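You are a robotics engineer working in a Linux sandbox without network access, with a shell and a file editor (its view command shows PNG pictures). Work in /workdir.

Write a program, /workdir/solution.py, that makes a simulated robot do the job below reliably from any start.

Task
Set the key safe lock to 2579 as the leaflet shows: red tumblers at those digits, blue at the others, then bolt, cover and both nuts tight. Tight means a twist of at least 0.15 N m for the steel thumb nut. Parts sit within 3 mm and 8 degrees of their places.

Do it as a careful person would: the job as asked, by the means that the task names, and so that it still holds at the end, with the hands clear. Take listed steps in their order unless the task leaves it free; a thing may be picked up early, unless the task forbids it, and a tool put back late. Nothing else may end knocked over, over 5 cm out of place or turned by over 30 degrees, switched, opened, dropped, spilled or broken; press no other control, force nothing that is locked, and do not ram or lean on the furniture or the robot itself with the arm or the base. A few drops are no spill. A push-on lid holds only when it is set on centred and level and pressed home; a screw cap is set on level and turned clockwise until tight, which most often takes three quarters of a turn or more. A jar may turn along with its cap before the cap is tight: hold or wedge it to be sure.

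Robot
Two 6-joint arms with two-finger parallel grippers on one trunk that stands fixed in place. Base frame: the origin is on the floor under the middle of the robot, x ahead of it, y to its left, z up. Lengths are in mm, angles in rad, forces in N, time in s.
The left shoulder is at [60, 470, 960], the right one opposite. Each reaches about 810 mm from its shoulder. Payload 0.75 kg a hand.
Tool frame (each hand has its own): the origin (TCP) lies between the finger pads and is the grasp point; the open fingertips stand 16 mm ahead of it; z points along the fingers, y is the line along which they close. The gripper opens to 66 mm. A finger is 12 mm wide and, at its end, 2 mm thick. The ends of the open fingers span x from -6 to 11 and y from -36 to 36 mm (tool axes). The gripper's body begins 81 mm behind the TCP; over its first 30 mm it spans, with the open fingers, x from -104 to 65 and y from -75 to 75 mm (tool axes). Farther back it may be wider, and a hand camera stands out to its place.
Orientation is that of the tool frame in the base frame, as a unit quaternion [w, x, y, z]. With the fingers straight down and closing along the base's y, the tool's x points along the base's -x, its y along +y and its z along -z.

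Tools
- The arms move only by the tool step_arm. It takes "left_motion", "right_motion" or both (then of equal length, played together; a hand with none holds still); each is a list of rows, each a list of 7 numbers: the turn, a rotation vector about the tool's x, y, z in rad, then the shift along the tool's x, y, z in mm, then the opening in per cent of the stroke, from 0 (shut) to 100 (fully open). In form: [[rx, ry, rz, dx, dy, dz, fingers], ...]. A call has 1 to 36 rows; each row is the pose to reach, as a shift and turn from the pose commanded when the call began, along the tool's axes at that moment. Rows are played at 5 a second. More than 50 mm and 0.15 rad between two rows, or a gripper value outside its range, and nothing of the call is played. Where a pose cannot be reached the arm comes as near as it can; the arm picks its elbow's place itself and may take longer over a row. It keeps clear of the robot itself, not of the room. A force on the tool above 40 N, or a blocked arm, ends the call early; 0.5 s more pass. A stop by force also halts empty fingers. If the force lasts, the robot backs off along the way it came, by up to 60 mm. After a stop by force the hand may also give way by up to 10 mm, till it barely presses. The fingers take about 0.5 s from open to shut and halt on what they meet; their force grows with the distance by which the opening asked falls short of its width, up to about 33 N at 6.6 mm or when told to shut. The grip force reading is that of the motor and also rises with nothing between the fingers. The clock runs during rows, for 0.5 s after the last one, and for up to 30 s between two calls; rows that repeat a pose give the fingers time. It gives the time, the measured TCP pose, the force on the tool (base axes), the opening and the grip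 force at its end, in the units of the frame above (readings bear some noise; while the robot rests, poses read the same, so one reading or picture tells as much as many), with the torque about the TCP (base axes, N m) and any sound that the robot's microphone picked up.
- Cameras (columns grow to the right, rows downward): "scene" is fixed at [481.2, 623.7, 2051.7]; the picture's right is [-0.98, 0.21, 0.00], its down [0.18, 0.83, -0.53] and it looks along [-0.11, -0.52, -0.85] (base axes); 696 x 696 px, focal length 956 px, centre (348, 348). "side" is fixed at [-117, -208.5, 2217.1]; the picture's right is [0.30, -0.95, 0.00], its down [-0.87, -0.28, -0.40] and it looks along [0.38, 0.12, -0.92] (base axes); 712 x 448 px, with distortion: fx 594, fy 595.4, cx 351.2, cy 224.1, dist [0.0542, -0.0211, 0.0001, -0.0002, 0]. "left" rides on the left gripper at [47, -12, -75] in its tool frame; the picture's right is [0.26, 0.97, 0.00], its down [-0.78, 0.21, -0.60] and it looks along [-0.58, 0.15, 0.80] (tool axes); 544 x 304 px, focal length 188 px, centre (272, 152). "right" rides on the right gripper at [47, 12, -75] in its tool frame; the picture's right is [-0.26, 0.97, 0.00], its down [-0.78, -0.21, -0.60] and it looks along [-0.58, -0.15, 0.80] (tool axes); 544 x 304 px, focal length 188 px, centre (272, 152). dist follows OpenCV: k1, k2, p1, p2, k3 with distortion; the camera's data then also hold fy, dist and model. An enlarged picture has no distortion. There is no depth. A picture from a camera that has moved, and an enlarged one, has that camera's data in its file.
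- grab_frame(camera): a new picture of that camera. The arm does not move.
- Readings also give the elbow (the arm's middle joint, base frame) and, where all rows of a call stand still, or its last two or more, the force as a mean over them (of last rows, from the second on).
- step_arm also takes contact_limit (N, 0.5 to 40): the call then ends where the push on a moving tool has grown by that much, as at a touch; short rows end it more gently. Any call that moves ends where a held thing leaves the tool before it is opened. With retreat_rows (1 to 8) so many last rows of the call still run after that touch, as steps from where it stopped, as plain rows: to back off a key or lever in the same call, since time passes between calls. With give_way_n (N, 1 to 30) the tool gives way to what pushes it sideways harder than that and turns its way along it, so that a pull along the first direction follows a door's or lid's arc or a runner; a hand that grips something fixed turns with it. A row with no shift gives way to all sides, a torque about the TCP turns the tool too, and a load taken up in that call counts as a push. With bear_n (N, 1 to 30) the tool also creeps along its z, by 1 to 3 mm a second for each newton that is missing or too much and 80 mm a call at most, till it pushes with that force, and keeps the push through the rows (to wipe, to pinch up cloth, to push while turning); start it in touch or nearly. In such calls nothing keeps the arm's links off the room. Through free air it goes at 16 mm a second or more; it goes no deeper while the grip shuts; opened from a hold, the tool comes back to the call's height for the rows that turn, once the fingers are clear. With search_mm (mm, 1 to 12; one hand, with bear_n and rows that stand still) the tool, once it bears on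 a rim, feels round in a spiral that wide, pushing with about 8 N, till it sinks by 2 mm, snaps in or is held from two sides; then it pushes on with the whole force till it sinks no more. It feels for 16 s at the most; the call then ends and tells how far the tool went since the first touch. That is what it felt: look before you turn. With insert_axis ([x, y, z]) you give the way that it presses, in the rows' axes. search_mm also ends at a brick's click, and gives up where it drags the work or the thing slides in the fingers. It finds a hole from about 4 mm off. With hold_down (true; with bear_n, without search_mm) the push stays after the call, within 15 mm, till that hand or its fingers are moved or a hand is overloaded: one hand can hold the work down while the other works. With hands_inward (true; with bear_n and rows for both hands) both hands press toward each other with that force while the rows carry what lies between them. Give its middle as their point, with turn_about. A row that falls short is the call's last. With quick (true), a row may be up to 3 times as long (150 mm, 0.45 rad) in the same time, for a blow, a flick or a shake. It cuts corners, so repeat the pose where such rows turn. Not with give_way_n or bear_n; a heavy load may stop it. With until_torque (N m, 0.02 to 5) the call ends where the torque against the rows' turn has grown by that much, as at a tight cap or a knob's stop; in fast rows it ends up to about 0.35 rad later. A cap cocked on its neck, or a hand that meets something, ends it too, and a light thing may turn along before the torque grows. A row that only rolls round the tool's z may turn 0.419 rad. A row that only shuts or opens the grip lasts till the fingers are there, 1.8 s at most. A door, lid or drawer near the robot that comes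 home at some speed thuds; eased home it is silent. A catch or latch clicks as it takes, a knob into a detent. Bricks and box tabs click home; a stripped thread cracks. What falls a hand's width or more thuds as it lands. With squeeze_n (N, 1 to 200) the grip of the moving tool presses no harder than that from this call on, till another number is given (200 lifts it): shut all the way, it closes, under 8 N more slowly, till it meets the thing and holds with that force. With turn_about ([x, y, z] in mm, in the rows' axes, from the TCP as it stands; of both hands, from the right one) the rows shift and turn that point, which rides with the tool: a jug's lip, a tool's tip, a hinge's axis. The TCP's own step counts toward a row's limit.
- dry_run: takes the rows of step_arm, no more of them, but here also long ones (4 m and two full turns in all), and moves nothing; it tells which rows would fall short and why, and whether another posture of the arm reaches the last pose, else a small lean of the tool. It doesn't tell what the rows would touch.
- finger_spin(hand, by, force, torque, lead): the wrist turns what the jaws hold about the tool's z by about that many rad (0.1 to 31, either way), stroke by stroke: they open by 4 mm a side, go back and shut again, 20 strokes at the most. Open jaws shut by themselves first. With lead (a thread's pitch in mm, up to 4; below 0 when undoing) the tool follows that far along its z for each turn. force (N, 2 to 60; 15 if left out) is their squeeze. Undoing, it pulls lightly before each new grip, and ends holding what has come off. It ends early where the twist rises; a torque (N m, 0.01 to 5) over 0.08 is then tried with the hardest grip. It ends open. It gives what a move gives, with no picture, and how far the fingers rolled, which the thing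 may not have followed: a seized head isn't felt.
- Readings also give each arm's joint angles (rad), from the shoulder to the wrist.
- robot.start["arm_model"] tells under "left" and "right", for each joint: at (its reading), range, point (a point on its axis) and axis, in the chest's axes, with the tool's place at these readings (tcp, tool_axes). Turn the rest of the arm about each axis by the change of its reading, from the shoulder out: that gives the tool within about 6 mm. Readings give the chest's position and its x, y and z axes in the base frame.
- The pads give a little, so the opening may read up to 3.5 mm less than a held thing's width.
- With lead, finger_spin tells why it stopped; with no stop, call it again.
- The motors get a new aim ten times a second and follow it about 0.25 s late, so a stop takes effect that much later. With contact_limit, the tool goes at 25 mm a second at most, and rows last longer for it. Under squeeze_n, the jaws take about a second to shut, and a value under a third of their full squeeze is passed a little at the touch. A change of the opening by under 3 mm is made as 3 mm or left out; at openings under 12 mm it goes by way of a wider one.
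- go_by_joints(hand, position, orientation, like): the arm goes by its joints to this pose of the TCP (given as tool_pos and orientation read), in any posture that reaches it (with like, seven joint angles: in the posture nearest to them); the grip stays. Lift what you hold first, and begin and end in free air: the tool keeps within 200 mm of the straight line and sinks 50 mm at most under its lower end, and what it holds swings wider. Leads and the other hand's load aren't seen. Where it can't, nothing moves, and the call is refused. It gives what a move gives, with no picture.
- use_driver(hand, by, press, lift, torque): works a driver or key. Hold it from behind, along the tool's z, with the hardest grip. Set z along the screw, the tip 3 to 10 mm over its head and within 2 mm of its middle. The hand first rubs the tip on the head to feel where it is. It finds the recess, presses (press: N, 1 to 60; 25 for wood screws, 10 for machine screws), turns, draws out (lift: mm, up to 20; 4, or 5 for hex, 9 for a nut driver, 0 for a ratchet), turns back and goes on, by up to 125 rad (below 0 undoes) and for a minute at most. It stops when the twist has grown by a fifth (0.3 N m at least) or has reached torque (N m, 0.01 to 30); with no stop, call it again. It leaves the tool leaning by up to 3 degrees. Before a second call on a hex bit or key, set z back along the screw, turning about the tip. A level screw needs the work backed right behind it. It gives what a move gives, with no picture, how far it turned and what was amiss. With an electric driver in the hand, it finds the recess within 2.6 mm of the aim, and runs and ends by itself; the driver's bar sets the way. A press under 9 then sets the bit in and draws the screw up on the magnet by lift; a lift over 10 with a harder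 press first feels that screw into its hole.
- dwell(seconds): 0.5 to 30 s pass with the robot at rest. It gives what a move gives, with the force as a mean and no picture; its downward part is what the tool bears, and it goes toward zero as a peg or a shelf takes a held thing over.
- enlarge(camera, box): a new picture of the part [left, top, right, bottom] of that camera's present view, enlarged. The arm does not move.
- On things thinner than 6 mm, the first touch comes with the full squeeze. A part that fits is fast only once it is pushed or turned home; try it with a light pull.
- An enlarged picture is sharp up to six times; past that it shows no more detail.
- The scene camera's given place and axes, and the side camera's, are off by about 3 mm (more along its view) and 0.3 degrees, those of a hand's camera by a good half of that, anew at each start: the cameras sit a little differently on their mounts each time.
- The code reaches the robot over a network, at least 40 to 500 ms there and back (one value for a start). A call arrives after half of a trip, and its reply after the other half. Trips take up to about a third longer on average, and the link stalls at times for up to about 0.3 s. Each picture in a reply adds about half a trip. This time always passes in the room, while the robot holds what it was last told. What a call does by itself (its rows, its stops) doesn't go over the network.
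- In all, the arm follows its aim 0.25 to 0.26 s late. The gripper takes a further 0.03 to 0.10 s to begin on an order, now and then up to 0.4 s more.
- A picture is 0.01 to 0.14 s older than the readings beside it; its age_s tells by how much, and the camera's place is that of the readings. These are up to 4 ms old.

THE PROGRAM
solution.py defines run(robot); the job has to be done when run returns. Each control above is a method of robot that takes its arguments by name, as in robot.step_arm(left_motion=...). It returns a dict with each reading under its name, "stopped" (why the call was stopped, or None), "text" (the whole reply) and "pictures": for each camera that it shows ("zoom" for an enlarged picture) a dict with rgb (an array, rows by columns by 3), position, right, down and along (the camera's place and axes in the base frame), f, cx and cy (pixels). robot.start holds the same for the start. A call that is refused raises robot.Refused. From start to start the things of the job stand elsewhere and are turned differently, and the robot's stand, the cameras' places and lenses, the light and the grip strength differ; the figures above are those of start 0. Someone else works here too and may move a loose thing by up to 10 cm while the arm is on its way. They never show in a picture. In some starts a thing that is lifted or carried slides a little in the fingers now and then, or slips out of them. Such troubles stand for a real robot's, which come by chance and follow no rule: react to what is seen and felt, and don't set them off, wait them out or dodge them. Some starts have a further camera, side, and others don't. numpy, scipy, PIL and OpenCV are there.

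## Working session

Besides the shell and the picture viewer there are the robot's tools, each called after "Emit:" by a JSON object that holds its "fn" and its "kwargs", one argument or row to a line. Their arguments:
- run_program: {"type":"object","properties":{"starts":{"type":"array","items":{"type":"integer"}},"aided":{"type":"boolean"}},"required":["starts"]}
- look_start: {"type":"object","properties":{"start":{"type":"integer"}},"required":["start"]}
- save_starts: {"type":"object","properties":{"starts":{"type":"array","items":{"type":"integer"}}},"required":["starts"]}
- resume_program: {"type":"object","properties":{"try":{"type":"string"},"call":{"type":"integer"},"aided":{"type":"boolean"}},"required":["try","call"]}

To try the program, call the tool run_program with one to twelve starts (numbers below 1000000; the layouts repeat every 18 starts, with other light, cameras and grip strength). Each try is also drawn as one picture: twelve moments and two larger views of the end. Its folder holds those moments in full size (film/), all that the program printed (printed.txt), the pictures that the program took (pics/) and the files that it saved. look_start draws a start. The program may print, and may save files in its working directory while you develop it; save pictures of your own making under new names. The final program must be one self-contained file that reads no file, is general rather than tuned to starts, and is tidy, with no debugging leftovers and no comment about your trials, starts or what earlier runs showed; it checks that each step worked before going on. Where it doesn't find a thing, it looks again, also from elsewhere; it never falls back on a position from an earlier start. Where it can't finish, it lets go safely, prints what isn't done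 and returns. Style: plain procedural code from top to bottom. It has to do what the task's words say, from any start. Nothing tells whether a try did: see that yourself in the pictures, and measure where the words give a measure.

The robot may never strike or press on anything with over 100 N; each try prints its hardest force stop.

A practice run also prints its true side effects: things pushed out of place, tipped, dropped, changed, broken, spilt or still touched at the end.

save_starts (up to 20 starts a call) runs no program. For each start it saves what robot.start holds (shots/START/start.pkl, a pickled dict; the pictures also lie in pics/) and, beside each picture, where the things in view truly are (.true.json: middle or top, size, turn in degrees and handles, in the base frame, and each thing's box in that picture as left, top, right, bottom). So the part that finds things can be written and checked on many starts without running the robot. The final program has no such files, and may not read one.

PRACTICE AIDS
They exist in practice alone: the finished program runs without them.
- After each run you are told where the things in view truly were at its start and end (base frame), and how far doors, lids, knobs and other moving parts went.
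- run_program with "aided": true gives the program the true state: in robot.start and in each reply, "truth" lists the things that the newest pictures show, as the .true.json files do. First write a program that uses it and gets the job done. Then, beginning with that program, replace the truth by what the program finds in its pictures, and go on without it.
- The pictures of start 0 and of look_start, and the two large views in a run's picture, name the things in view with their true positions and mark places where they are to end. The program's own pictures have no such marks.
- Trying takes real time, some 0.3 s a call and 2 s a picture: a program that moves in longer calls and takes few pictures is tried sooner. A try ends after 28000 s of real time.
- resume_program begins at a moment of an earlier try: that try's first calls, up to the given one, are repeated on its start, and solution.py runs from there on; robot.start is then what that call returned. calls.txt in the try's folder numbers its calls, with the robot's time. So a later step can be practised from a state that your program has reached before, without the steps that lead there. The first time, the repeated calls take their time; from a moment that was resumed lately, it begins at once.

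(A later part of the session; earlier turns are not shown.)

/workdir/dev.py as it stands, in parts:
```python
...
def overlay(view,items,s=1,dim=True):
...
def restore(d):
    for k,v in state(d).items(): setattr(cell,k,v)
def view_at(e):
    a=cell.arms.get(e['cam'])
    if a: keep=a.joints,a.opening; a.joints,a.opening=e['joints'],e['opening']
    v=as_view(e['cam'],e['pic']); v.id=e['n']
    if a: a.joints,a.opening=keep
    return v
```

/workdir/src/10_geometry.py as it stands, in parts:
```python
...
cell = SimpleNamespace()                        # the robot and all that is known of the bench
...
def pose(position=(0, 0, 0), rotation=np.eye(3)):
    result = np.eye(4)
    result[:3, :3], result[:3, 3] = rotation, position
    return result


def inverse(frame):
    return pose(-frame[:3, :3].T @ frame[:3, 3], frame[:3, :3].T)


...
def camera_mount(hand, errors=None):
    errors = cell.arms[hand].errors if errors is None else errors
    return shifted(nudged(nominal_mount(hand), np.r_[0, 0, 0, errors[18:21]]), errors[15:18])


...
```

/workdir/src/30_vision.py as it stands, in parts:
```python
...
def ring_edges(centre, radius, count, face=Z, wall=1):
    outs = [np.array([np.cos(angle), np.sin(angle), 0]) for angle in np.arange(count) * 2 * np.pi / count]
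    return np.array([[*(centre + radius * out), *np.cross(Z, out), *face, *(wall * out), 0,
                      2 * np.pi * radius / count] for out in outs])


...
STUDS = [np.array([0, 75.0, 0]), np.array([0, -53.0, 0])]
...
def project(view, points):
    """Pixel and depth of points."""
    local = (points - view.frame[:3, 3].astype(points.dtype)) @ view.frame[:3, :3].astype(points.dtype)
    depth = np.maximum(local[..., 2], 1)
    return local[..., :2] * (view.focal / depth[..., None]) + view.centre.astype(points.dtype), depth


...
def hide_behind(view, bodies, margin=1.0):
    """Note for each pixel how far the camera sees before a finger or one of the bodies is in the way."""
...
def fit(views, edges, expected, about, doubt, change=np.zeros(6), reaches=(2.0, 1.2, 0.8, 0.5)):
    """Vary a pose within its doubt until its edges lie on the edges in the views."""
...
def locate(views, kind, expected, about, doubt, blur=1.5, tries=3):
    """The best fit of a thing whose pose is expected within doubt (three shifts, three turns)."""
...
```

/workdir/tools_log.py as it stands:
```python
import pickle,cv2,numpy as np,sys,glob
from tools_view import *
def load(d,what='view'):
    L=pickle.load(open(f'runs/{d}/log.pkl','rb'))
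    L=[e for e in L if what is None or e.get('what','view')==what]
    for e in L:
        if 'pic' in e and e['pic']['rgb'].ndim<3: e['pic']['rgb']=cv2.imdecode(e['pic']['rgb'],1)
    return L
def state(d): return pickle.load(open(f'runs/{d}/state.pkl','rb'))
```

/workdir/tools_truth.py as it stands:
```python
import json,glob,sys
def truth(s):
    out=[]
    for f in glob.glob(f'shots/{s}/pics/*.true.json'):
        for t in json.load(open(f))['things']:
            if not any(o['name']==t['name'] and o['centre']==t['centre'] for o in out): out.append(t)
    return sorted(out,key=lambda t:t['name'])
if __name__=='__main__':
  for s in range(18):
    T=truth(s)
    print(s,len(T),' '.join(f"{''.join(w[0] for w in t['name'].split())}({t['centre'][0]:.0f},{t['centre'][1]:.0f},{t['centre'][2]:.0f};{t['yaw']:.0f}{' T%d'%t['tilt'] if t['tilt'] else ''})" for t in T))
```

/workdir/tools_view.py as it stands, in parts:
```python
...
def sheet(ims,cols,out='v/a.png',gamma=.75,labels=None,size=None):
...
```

```bash
cd /workdir && cat runs/017_start11/trace.txt | cut -c1-250
```

```text
[532 0s] hold 0.76 70.86 [ -1.94  -0.14   1.74   0.34 -83.7    1.56] 21.1
[532 0s] hold 0.78 73.25 [  -2.7    -0.24    2.7    -0.41 -102.55    2.72] 21.1
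[533 0s] door 1.0 142.31 [ 0.39  0.03  0.02 -1.01 -4.2  -1.59]
[533 0s] error [   2.94   -1.73   26.64 -132.9   -10.95]
[534 943s] settle 0 False [-1.21 -0.87 -3.44  6.1  -2.13] 0.9 [ 0.01 -3.57  4.34 -2.43  0.88 -1.94]
[535 946s] settle 1 True [0.01 0.1  1.18 1.72 3.51] 0.8 [ 0.01 -3.57  4.34 -2.84  0.01  0.4 ]
[536 946s] hold 0.71 65.67 [-0.25  0.03  0.4   4.02  3.77 -0.06] 21.1
[536 946s] hold 0.73 67.43 [-0.14 -0.01  0.28  5.88  7.15  0.78] 21.1
[537 946s] door 1.0 154.1 [ 0.13  0.17 -0.06  0.05 -1.28 -0.7 ]
[537 946s] error [ 0.28 -0.06 -5.42  5.42  2.44]
[537 946s] CHECKPOINT lined
[537 946s] lower 23.5 -1.4 [ 365.35 -259.59] None
[538 948s] lower 15.8 -0.3 [ 365.59 -259.6 ] [-7.5, -6.0, -2.3]
[539 949s] lower 10.6 2.0 [ 365.65 -259.61] [-6.4, -5.9, 2.4]
[540 951s] lower 4.7 2.2 [ 366.67 -259.59] [-6.9, -6.9, 1.4]
[541 952s] lower 4.7 5.0 [ 366.67 -259.6 ] [-3.2, -4.1, 8.7]
[542 952s] lower 4.7 7.7 [ 366.77 -259.6 ] [-7.5, -6.9, 7.9]
[542 952s] CHECKPOINT spin
[543 952s] start roll 0.55 lag [ 0.45 20.05  6.46  0.42  2.42 -2.49] tq [0.19, -0.38, 0.01] [-7.5, -6.9, 7.9] 21.0 z 961.16 [([374.0, -249.0, 965.0], -75.0, 0), ([374.0, -196.0, 934.0], -90.0, 0)]
[545 955s] turn roll 1.54 lag [ 0.43 11.23 13.67 -0.41 -3.11  8.66] tq [0.28, -0.28, 0.08] [-6.3, -4.6, 8.2] 21.5 z 959.44 [([374.0, -249.0, 965.0], -130.0, 0), ([374.0, -196.0, 934.0], -90.0, 0)]
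[547 958s] turn roll 2.55 lag [ 0.7  10.15 13.08  0.5  -0.34  2.95] tq [0.04, -0.06, 0.02] [-2.6, -2.8, 6.2] 21.4 z 958.16 [([374.0, -249.0, 965.0], 172.0, 0), ([374.0, -196.0, 934.0], -90.0, 0)]
[549 960s] turn roll 2.95 lag [ 1.06  9.21 13.58  1.79 -0.04  3.28] tq [-0.08, 0.14, 0.01] [0.4, -1.2, 7.9] 21.2 z 957.61 [([374.0, -249.0, 965.0], 149.0, 0), ([374.0, -196.0, 934.0], -90.0, 0)]
[551 961s] open roll 2.95 lag [ 2.5  -0.56 14.75 -2.71 -2.84  1.85] tq [0.13, -0.08, -0.02] [-0.7, -0.8, 3.5] 31.2 z 954.24 [([374.0, -249.0, 965.0], 149.0, 0), ([374.0, -196.0, 934.0], -90.0, 0)]
[555 974s] back roll -2.95 lag [ 0.23 -1.28 11.52 -0.85 -0.35 -4.75] tq [-0.02, -0.15, 0.03] [-2.3, -2.2, 1.6] 31.2 z 952.93 [([374.0, -249.0, 965.0], 149.0, 0), ([374.0, -196.0, 934.0], -90.0, 0)]
[555 974s] CHECKPOINT back
[557 975s] shut roll -2.95 lag [ 1.15 -1.21 11.7   1.12 -1.38 -4.19] tq [-0.15, 0.28, 0.03] [2.5, -0.1, 6.5] 21.7 z 953.01 [([373.0, -248.0, 965.0], 149.0, 0), ([373.0, -195.0, 934.0], -90.0, 0)]
[559 978s] turn roll -1.96 lag [ 1.43 -1.21 12.19 -0.42 -2.6   5.76] tq [0.48, -0.36, 0.04] [-1.2, -1.6, 4.5] 21.6 z 953.19 [([373.0, -248.0, 964.0], 97.0, 0), ([373.0, -195.0, 934.0], -90.0, 0)]
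[561 981s] turn roll -0.96 lag [ 0.72 -1.18 12.3  -0.02 -3.31  9.72] tq [-0.03, 0.26, 0.02] [0.0, -1.5, 3.6] 21.6 z 953.6 [([373.0, -248.0, 964.0], 43.0, 0), ([373.0, -195.0, 934.0], -90.0, 0)]
[563 983s] turn roll 0.04 lag [ 2.53  0.16  9.15 -1.44  1.43 11.13] tq [0.2, -0.1, 0.08] [-3.1, -4.1, 1.4] 21.0 z 953.38 [([373.0, -248.0, 964.0], -9.0, 0), ([373.0, -195.0, 934.0], -90.0, 0)]
[565 986s] turn roll 1.04 lag [ 3.25  0.26  9.18 -2.02  0.81 13.09] tq [0.38, -0.35, 0.07] [-2.5, -4.5, 3.3] 21.0 z 953.21 [([373.0, -248.0, 964.0], -64.0, 0), ([373.0, -195.0, 934.0], -90.0, 0)]
[567 989s] turn roll 2.04 lag [ 1.87  1.   10.09 -1.14 -0.4  14.23] tq [0.28, -0.02, 0.12] [-0.9, -1.8, 5.3] 21.0 z 953.12 [([373.0, -248.0, 964.0], -121.0, 0), ([373.0, -195.0, 934.0], -90.0, 0)]
[569 992s] turn roll 2.94 lag [ 1.99  0.48 11.8  -0.64 -0.84  9.92] tq [0.01, 0.33, 0.13] [-0.6, -0.1, 5.4] 21.0 z 952.81 [([373.0, -248.0, 964.0], -173.0, 0), ([373.0, -195.0, 934.0], -90.0, 0)]
[571 993s] open roll 2.95 lag [-2.85  1.96 10.79 -5.49 -0.45  1.5 ] tq [0.27, -0.34, 0.06] [-7.5, -3.3, 1.8] 30.6 z 953.16 [([373.0, -248.0, 964.0], -173.0, 0), ([373.0, -195.0, 934.0], -90.0, 0)]
[575 1006s] back roll -2.94 lag [ 20.12  -3.31  10.65  22.88   2.01 -13.7 ] tq [0.12, -0.28, -0.1] [4.8, -6.1, 3.4] 29.5 z 950.7 [([361.0, -226.0, 964.0], 159.0, 0), ([363.0, -173.0, 934.0], -92.0, 0)]
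[575 1006s] CHECKPOINT back
[577 1007s] shut roll -2.95 lag [ 2.8  -3.46  9.57 -1.94  2.5   0.42] tq [0.17, -0.06, 0.01] [0.2, -0.9, 2.0] 0.0 z 950.54 [([361.0, -226.0, 964.0], 159.0, 0), ([363.0, -173.0, 934.0], -92.0, 0)]
[579 1010s] turn roll -1.95 lag [ 0.73 -3.74  9.53 -1.32 -0.6   2.74] tq [-0.01, 0.18, -0.02] [-0.2, -1.2, 2.5] 0.0 z 950.5 [([361.0, -226.0, 964.0], 159.0, 0), ([363.0, -173.0, 934.0], -92.0, 0)]
[581 1013s] turn roll -0.95 lag [-1.44 -2.53  7.9  -1.64 -1.29  2.2 ] tq [0.28, -0.31, 0.03] [-8.8, -4.4, -1.4] 0.0 z 950.94 [([361.0, -226.0, 964.0], 159.0, 0), ([363.0, -173.0, 934.0], -92.0, 0)]
[583 1015s] turn roll 0.05 lag [-1.73 -2.8   8.12  0.73 -1.66  0.69] tq [-0.07, 0.15, 0.04] [0.5, 0.9, 2.7] 0.0 z 951.12 [([361.0, -226.0, 964.0], 159.0, 0), ([363.0, -173.0, 934.0], -92.0, 0)]
[585 1018s] turn roll 1.04 lag [ 3.15 -2.9   5.96  1.7  -0.44  9.91] tq [0.04, 0.14, 0.01] [0.1, -2.0, 3.5] 0.0 z 950.19 [([361.0, -226.0, 964.0], 171.0, 0), ([363.0, -173.0, 934.0], -92.0, 0)]
[587 1021s] turn roll 2.04 lag [ 1.16 -2.95  5.68  2.79  1.25  7.13] tq [0.13, -0.05, 0.05] [1.9, -0.1, 3.6] 0.0 z 949.36 [([361.0, -226.0, 964.0], 172.0, 0), ([363.0, -173.0, 934.0], -92.0, 0)]
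[589 1023s] turn roll 2.95 lag [ 1.32 -2.79  5.64 -1.42  0.97  0.46] tq [-0.08, 0.21, 0.0] [-1.3, -2.4, 1.6] 0.0 z 948.89 [([361.0, -226.0, 964.0], 176.0, 0), ([363.0, -173.0, 934.0], -92.0, 0)]
[591 1024s] open roll 2.95 lag [ 8.74 -4.84  6.26  8.75  0.19 -4.09] tq [-0.19, 0.29, 0.0] [4.3, -0.8, 5.4] 30.4 z 948.17 [([356.0, -221.0, 964.0], 175.0, 0), ([359.0, -168.0, 934.0], -93.0, 0)]
[595 1037s] back roll -2.94 lag [ -0.73  -6.09   5.74   2.19   2.89 -10.21] tq [-0.07, 0.1, -0.02] [3.2, 0.5, 2.6] 31.0 z 947.48 [([334.0, -220.0, 964.0], 115.0, 0), ([343.0, -168.0, 934.0], -101.0, 0)]
[595 1037s] CHECKPOINT back
[597 1038s] shut roll -2.95 lag [-0.39 -7.47  6.74 -0.46  0.38  0.87] tq [-0.31, 0.24, 0.0] [3.3, 3.3, 4.2] 0.0 z 947.3 [([334.0, -220.0, 964.0], 115.0, 0), ([343.0, -168.0, 934.0], -101.0, 0)]
[599 1041s] turn roll -1.96 lag [-1.15 -5.68  3.94 -1.79  3.83  7.31] tq [0.11, -0.19, 0.03] [-1.1, -1.8, -1.1] 0.0 z 947.21 [([334.0, -220.0, 964.0], 115.0, 0), ([343.0, -168.0, 934.0], -101.0, 0)]
[601 1044s] turn roll -0.96 lag [-0.44 -5.64  3.72 -4.58  3.88  6.64] tq [0.02, -0.19, 0.01] [-1.6, 0.5, -0.3] 0.0 z 947.58 [([334.0, -220.0, 964.0], 115.0, 0), ([343.0, -168.0, 934.0], -101.0, 0)]
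[603 1046s] turn roll 0.05 lag [-1.39 -4.71  2.32 -0.39  4.82  3.19] tq [-0.07, 0.1, 0.01] [0.6, 1.0, 2.0] 0.0 z 947.75 [([334.0, -220.0, 964.0], 115.0, 0), ([343.0, -168.0, 934.0], -101.0, 0)]
[605 1049s] turn roll 1.04 lag [-0.89 -5.6   3.65 -3.17  2.98  8.78] tq [0.11, -0.33, 0.07] [-5.7, -4.8, -2.3] 0.0 z 947.58 [([334.0, -220.0, 964.0], 115.0, 0), ([343.0, -168.0, 934.0], -101.0, 0)]
[607 1052s] turn roll 2.05 lag [-1.34 -3.86  1.28 -1.18  6.15  2.57] tq [0.12, -0.1, -0.01] [-1.6, -0.6, 0.0] 0.0 z 946.81 [([334.0, -220.0, 964.0], 115.0, 0), ([343.0, -168.0, 934.0], -101.0, 0)]
[609 1054s] turn roll 2.95 lag [-0.87 -4.44  1.85 -2.39  4.93  1.11] tq [0.08, -0.15, 0.0] [0.0, -1.2, 0.6] 0.0 z 946.19 [([334.0, -220.0, 964.0], 115.0, 0), ([343.0, -168.0, 934.0], -101.0, 0)]
[611 1055s] open roll 2.95 lag [ 2.17 -5.02  3.11  4.05  4.99 -1.59] tq [-0.05, 0.03, 0.03] [1.6, -0.5, 0.8] 30.7 z 946.22 [([334.0, -220.0, 964.0], 115.0, 0), ([343.0, -168.0, 934.0], -101.0, 0)]
[615 1068s] back roll -2.95 lag [-0.37 -5.86  3.33 -1.53  2.79 -2.81] tq [-0.22, 0.17, 0.02] [-1.8, -1.8, 0.0] 31.0 z 946.0 [([331.0, -220.0, 964.0], 114.0, 0), ([342.0, -168.0, 934.0], -102.0, 0)]
[615 1068s] CHECKPOINT back
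[617 1069s] shut roll -2.95 lag [ 0.37 -6.26  3.91 -1.28  2.64 -0.16] tq [-0.1, 0.28, -0.01] [-1.5, -1.1, 1.4] 0.0 z 946.0 [([331.0, -220.0, 964.0], 114.0, 0), ([342.0, -168.0, 934.0], -102.0, 0)]
[619 1072s] turn roll -1.95 lag [ 0.29 -6.67  4.7  -1.25  2.23  0.39] tq [0.07, 0.02, 0.01] [-4.1, -2.9, -0.2] 0.0 z 946.11 [([331.0, -220.0, 964.0], 114.0, 0), ([342.0, -168.0, 934.0], -102.0, 0)]
[621 1075s] turn roll -0.95 lag [-0.1  -6.31  4.49 -0.19  2.95  1.86] tq [-0.02, -0.09, 0.02] [-4.5, -2.7, 0.8] 0.0 z 946.57 [([331.0, -220.0, 964.0], 114.0, 0), ([342.0, -168.0, 934.0], -102.0, 0)]
[623 1077s] turn roll 0.05 lag [-0.61 -5.78  3.53  0.33  2.75  3.83] tq [-0.12, 0.05, 0.07] [0.5, 0.7, 2.3] 0.0 z 946.77 [([331.0, -220.0, 964.0], 114.0, 0), ([342.0, -168.0, 934.0], -102.0, 0)]
[625 1080s] turn roll 1.04 lag [-0.28 -4.24  1.7  -2.    4.67  5.25] tq [-0.14, 0.05, 0.05] [1.4, 1.9, 1.6] 0.0 z 946.57 [([331.0, -220.0, 964.0], 114.0, 0), ([342.0, -168.0, 934.0], -102.0, 0)]
[627 1082s] turn roll 2.05 lag [ 0.31 -4.47  1.5  -2.04  4.78  2.89] tq [-0.04, 0.17, 0.0] [0.9, 0.4, 2.2] 0.0 z 945.72 [([331.0, -220.0, 964.0], 114.0, 0), ([342.0, -168.0, 934.0], -102.0, 0)]
[629 1085s] turn roll 2.95 lag [-1.3  -5.7   2.65 -1.13  3.5   3.06] tq [-0.05, 0.06, 0.04] [0.5, 0.5, 1.7] 0.0 z 944.97 [([331.0, -220.0, 964.0], 114.0, 0), ([342.0, -168.0, 934.0], -102.0, 0)]
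[631 1086s] open roll 2.95 lag [-0.92 -4.66  0.52 -0.43  8.57  0.68] tq [-0.17, 0.34, -0.06] [6.0, 3.4, 4.3] 31.0 z 944.67 [([331.0, -220.0, 964.0], 114.0, 0), ([342.0, -168.0, 934.0], -102.0, 0)]
[635 1099s] back roll -2.94 lag [ -1.    -5.24   1.97  -1.18   3.46 -11.77] tq [0.2, -0.2, -0.03] [-4.9, -5.7, -2.3] 31.0 z 944.89 [([329.0, -221.0, 964.0], 113.0, 0), ([341.0, -169.0, 934.0], -102.0, 0)]
[635 1099s] CHECKPOINT back
[637 1100s] shut roll -2.94 lag [-1.16 -6.38  3.49 -3.52  1.95 -7.13] tq [-0.07, -0.04, -0.01] [-3.7, -2.4, 0.1] 0.0 z 944.92 [([329.0, -221.0, 964.0], 113.0, 0), ([341.0, -169.0, 934.0], -102.0, 0)]
[639 1103s] turn roll -1.95 lag [-0.38 -5.82  2.63 -1.39  3.06  3.59] tq [0.18, -0.11, 0.02] [-0.2, -0.8, 1.2] 0.0 z 944.91 [([329.0, -221.0, 964.0], 113.0, 0), ([341.0, -169.0, 934.0], -102.0, 0)]
[641 1106s] turn roll -0.95 lag [-1.16 -5.04  1.91 -0.01  4.8   0.77] tq [-0.09, 0.26, -0.04] [-0.4, 0.5, 2.1] 0.0 z 945.38 [([329.0, -221.0, 964.0], 113.0, 0), ([341.0, -169.0, 934.0], -102.0, 0)]
[643 1108s] turn roll 0.05 lag [-1.18 -4.82  0.82  1.86  6.28 -0.91] tq [-0.09, 0.03, 0.04] [1.3, 0.9, 0.3] 0.0 z 945.36 [([329.0, -221.0, 964.0], 113.0, 0), ([341.0, -169.0, 934.0], -102.0, 0)]
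[645 1111s] turn roll 1.05 lag [-1.14 -5.7   2.1  -1.04  3.98  2.24] tq [-0.11, 0.03, 0.06] [0.3, -0.2, 2.2] 0.0 z 945.17 [([329.0, -221.0, 964.0], 113.0, 0), ([341.0, -169.0, 934.0], -102.0, 0)]
[647 1113s] turn roll 2.05 lag [-0.34 -5.47  1.63 -1.06  4.19  3.55] tq [0.1, -0.01, 0.03] [-4.3, -3.3, -1.5] 0.0 z 944.41 [([329.0, -221.0, 964.0], 113.0, 0), ([341.0, -169.0, 934.0], -102.0, 0)]
[649 1116s] turn roll 2.95 lag [-0.28 -5.12  1.41 -1.59  4.79  1.55] tq [-0.12, 0.29, -0.02] [-1.1, -0.8, 1.2] 0.0 z 943.87 [([329.0, -221.0, 964.0], 113.0, 0), ([341.0, -169.0, 934.0], -102.0, 0)]
[651 1117s] open roll 2.95 lag [-1.42 -4.29 -0.31  0.63  7.22 -0.03] tq [-0.15, 0.36, 0.05] [1.5, 0.4, 2.6] 31.0 z 943.65 [([329.0, -221.0, 964.0], 113.0, 0), ([341.0, -169.0, 934.0], -102.0, 0)]
[655 1130s] back roll -2.94 lag [ -0.55  -6.38   2.22  -0.82   2.25 -10.97] tq [0.18, -0.17, -0.01] [-6.1, -4.9, -2.7] 31.0 z 943.59 [([328.0, -221.0, 964.0], 113.0, 0), ([340.0, -169.0, 934.0], -102.0, 0)]
[655 1130s] CHECKPOINT back
[657 1131s] shut roll -2.95 lag [ 1.01 -5.39  0.61 -3.84  4.51 -2.92] tq [-0.12, 0.01, 0.0] [-0.2, 1.0, 0.9] 0.0 z 943.52 [([328.0, -221.0, 964.0], 113.0, 0), ([340.0, -169.0, 934.0], -102.0, 0)]
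[659 1134s] turn roll -1.95 lag [ 0.05 -5.61  0.91 -0.41  5.46 -0.58] tq [0.2, -0.22, -0.03] [-3.8, -5.3, -1.4] 0.0 z 943.51 [([328.0, -221.0, 964.0], 113.0, 0), ([340.0, -169.0, 934.0], -102.0, 0)]
[661 1137s] turn roll -0.95 lag [ 1.01 -3.56 -1.5  -1.56  8.98  4.68] tq [0.11, -0.17, 0.0] [-1.2, -0.8, -0.2] 0.0 z 943.99 [([328.0, -221.0, 964.0], 113.0, 0), ([340.0, -169.0, 934.0], -102.0, 0)]
[663 1139s] turn roll 0.04 lag [ 0.72 -3.25 -1.71 -1.71  9.16  9.99] tq [-0.04, -0.07, 0.03] [-4.3, -1.9, 0.1] 0.0 z 944.3 [([328.0, -221.0, 964.0], 113.0, 0), ([340.0, -169.0, 934.0], -102.0, 0)]
[665 1142s] turn roll 1.05 lag [ 0.11 -5.9   2.17 -1.03  6.51  1.11] tq [0.08, -0.13, 0.04] [-0.7, -0.6, 0.6] 0.0 z 944.08 [([328.0, -221.0, 964.0], 113.0, 0), ([340.0, -169.0, 934.0], -102.0, 0)]
[667 1145s] turn roll 2.05 lag [ 0.42 -5.61  1.56 -2.9   6.42  4.69] tq [-0.12, 0.04, 0.03] [0.6, 0.4, 2.0] 0.0 z 943.34 [([328.0, -221.0, 964.0], 113.0, 0), ([340.0, -169.0, 934.0], -102.0, 0)]
[669 1147s] turn roll 2.94 lag [ 0.57 -5.9   1.76 -1.68  5.68  5.06] tq [0.15, -0.08, -0.01] [0.2, -0.7, -0.8] 0.0 z 942.68 [([328.0, -221.0, 964.0], 113.0, 0), ([340.0, -169.0, 934.0], -102.0, 0)]
[671 1148s] open roll 2.95 lag [ 0.52 -4.45 -0.3  -4.13  6.67 -0.81] tq [-0.03, -0.11, 0.09] [-2.9, -0.9, -0.4] 31.0 z 942.7 [([328.0, -221.0, 964.0], 113.0, 0), ([340.0, -169.0, 934.0], -102.0, 0)]
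[675 1161s] back roll -2.94 lag [ -0.06  -5.98   1.36  -1.81   7.83 -10.28] tq [0.1, -0.23, 0.0] [-2.8, -1.9, 0.7] 31.0 z 942.4 [([328.0, -221.0, 964.0], 113.0, 0), ([340.0, -170.0, 934.0], -103.0, 0)]
[675 1161s] CHECKPOINT back
[677 1162s] shut roll -2.95 lag [ 0.36 -6.52  1.33 -3.61  7.34  0.74] tq [-0.28, 0.27, -0.01] [3.0, 2.8, 2.6] 0.0 z 942.22 [([328.0, -221.0, 964.0], 113.0, 0), ([340.0, -170.0, 934.0], -103.0, 0)]
[679 1165s] turn roll -1.95 lag [-0.4  -5.19 -0.95 -0.48  9.4  -1.02] tq [0.18, -0.06, -0.01] [-0.2, -1.7, 0.4] 0.0 z 942.11 [([328.0, -221.0, 964.0], 113.0, 0), ([340.0, -170.0, 934.0], -103.0, 0)]
[681 1168s] turn roll -0.95 lag [-0.19 -4.85 -0.97 -1.06  8.31  3.38] tq [0.16, -0.18, 0.03] [-0.6, 0.1, 0.5] 0.0 z 942.71 [([328.0, -221.0, 964.0], 113.0, 0), ([340.0, -170.0, 934.0], -103.0, 0)]
[683 1170s] turn roll 0.05 lag [-0.3  -4.14 -1.8  -1.72  8.25  2.64] tq [0.1, -0.17, 0.04] [-1.3, -0.6, 0.0] 0.0 z 943.03 [([328.0, -221.0, 964.0], 113.0, 0), ([340.0, -170.0, 934.0], -103.0, 0)]
[685 1173s] turn roll 1.05 lag [ 0.08 -4.35 -1.76 -0.1   7.16 -3.02] tq [-0.09, 0.23, 0.0] [-0.3, -1.4, 1.7] 0.0 z 942.67 [([328.0, -221.0, 964.0], 113.0, 0), ([340.0, -170.0, 934.0], -103.0, 0)]
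[687 1176s] turn roll 2.04 lag [ 0.01 -4.44 -1.77 -1.78  7.23  6.89] tq [-0.15, 0.35, 0.02] [4.2, 3.3, 3.9] 0.0 z 941.92 [([328.0, -221.0, 964.0], 113.0, 0), ([340.0, -170.0, 934.0], -103.0, 0)]
[689 1178s] turn roll 2.94 lag [ 1.02 -4.58 -2.26 -3.99  9.34  6.  ] tq [-0.12, 0.03, 0.06] [1.2, 1.8, 2.8] 0.0 z 941.1 [([328.0, -221.0, 964.0], 113.0, 0), ([340.0, -170.0, 934.0], -103.0, 0)]
[691 1179s] open roll 2.96 lag [-0.   -5.26 -1.39  0.93  7.91 -6.84] tq [0.18, -0.16, 0.04] [-1.9, -2.7, -0.4] 31.0 z 941.04 [([328.0, -221.0, 964.0], 113.0, 0), ([340.0, -170.0, 934.0], -103.0, 0)]
[695 1192s] back roll -2.94 lag [-0.44 -5.3  -2.03 -1.45  8.62 -8.75] tq [0.1, -0.3, -0.02] [-6.6, -4.4, -2.0] 31.0 z 940.79 [([327.0, -221.0, 964.0], 113.0, 0), ([339.0, -170.0, 934.0], -103.0, 0)]
[695 1192s] CHECKPOINT back
[697 1194s] shut roll -2.94 lag [-0.37 -6.53 -0.03 -3.93  6.82 -6.22] tq [-0.06, -0.06, 0.03] [-2.1, -1.8, 0.0] 0.0 z 940.91 [([327.0, -221.0, 964.0], 113.0, 0), ([339.0, -170.0, 934.0], -103.0, 0)]
[699 1195s] open roll -2.94 lag [-0.57 -5.72 -1.42 -1.32  8.46 -6.95] tq [-0.1, 0.34, -0.02] [3.3, 1.8, 3.2] 31.0 z 940.79 [([327.0, -221.0, 964.0], 113.0, 0), ([339.0, -170.0, 934.0], -103.0, 0)]
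```

```bash
cd /workdir && python - <<'E'
from dev import *
A=load('017_start11',None)
E_={e['n']:e for e in A if e['what']=='view'}
ims=[E_[n]['pic']['rgb'] for n in (543,551,559,571,575,591,611,635,699)]
sheet(ims,3,gamma=.6,labels=[543,551,559,571,575,591,611,635,699])
E
```

```text
(no output)
```

View /workdir/v/a.png

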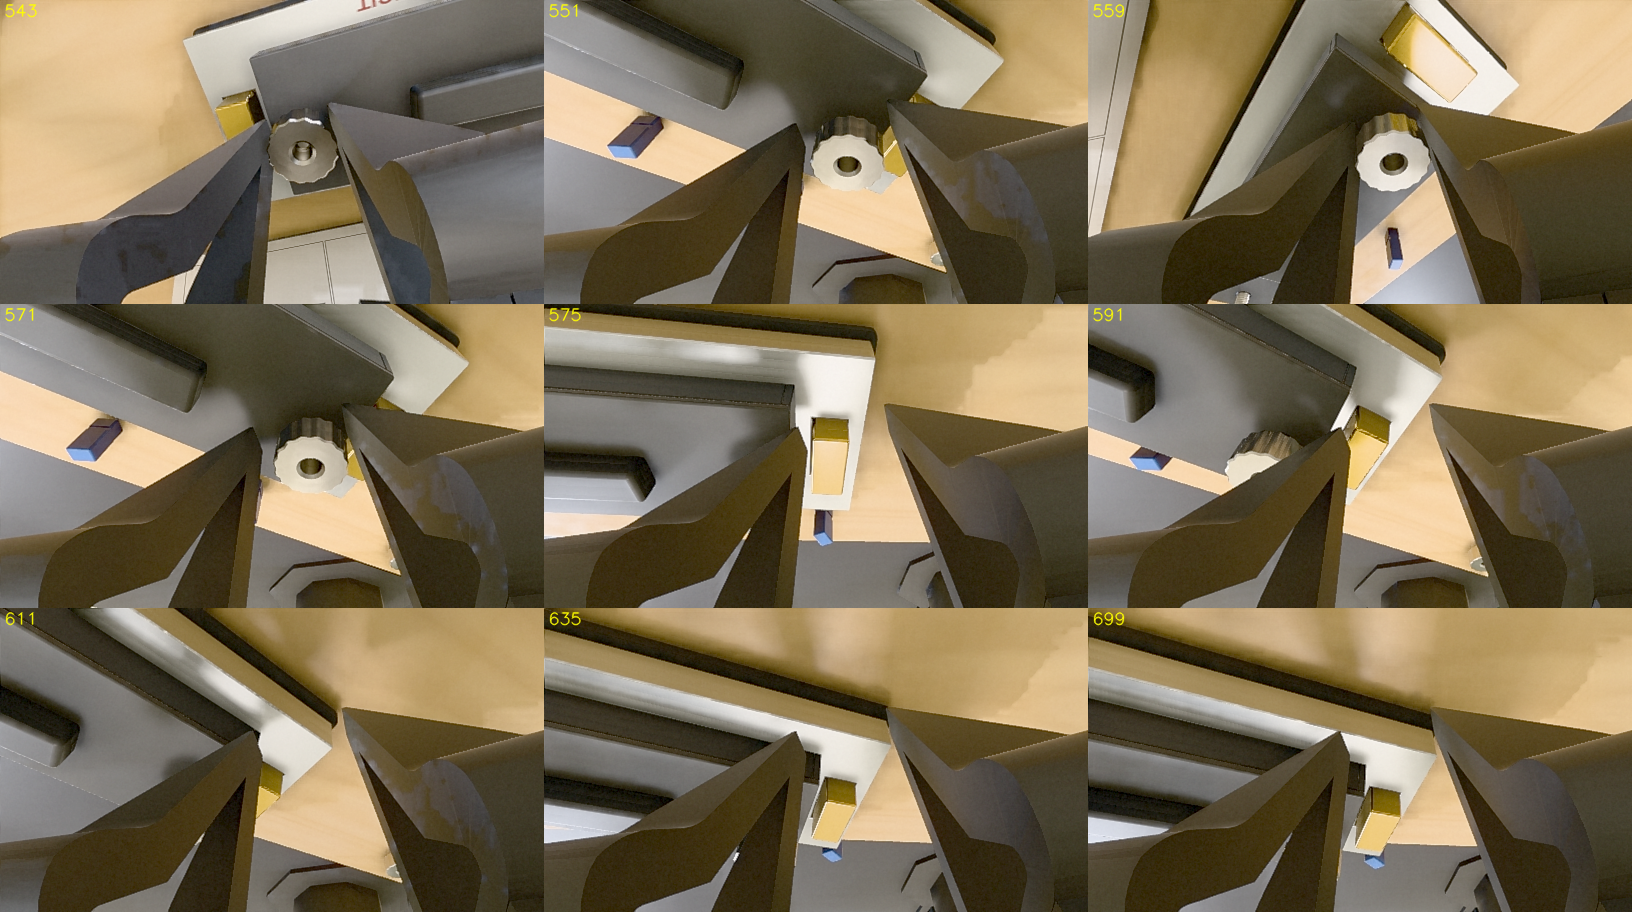

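```bash
cd /workdir && cat > t28.py <<'E'
from dev import *
restore('017_start11')
A=load('017_start11',None)
E_={e['n']:e for e in A if e['what']=='view'}
ims=[]
ring=np.vstack([ring_edges(7.5*Z,10.68,64),ring_edges(7.5*Z,4.25,24,wall=-1)])
for n in (543,551,559,571):
    v=view_at(E_[n]); hide_behind(v,[])
    D=cell.door.frame
    r=locate([v],'cover',D@pose([0,11,9]),D@pose(STUDS[1]),[1.5,1.5,1.5,.01,.01,.01],1.0); print(n,r.share,r.length,r.change)
    f=r.frame@pose([0,-64,22.5]); q=fit([v],ring,f,f,np.r_[.5,.5,2,.02,.02,.001],reaches=(2,1.5,1,.7,.5)); print('  nut',q.change,q.share)
    items=[(ring,q.frame)]+[(ring_edges(z*Z,11.2,40,-Z),q.frame) for z in (-7.5,-4.5)]
    o=overlay(v,items,s=5,dim=False); c=(project(v,q.frame[None,:3,3])[0][0]*5).astype(int); ims.append(o[c[1]-280:c[1]+280,c[0]-280:c[0]+280])
B=load('016_start11',None); E2={e['n']:e for e in B if e['what']=='view'}
for n in (519,536):
    v=view_at(E2[n]); hide_behind(v,[])
    if n==519: f=min([t for t in E2[519]['things'] if t['kind']=='nut'],key=lambda t:-t['frame'][1,3])['frame']
    else: f=v.frame@inverse(camera_mount('right'))@E2[532]['held'][1]
    q=fit([v],ring,f,f@pose(7.5*Z),np.r_[2,2,2,.005,.005,.001],reaches=(2,1.5,1,.7,.5)); print('  nut',q.change,q.share)
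    items=[(ring,q.frame)]+[(ring_edges(z*Z,11.2,40,-Z),q.frame) for z in (-7.5,-4.5)]
    o=overlay(v,items,s=3,dim=False); c=(project(v,q.frame[None,:3,3])[0][0]*3).astype(int); ims.append(o[c[1]-280:c[1]+280,c[0]-280:c[0]+280])
sheet(ims,3,gamma=.6)
E
python t28.py
```

```text
543 0.840208219354837 240.2687023210202 [ 0.14  0.88  0.04 -0.   -0.01 -0.  ]
  nut [ 0.02 -0.29  1.93  0.01 -0.    0.  ] 0.9379672006102212
551 0.8342664686442726 338.1796185967296 [-0.06  0.53 -0.62  0.01  0.02 -0.01]
  nut [ 0.16 -0.1   0.94 -0.   -0.01  0.  ] 0.9217598794373743
559 0.9117580983323765 205.09704191278362 [0.65 1.13 0.04 0.   0.   0.  ]
  nut [-0.1  -0.53 -0.21  0.01  0.01 -0.  ] 0.9398208147855976
571 0.8275039842265078 326.0437628096551 [ 0.65  1.32  0.27  0.01  0.01 -0.01]
  nut [ 0.13 -0.14 -0.27 -0.   -0.01  0.  ] 0.9441141995981246
  nut [ 0.02  0.93  1.09 -0.   -0.   -0.  ] 0.9441141995981246
  nut [-0.38  0.16  0.54 -0.   -0.   -0.  ] 0.9406852287438688
```

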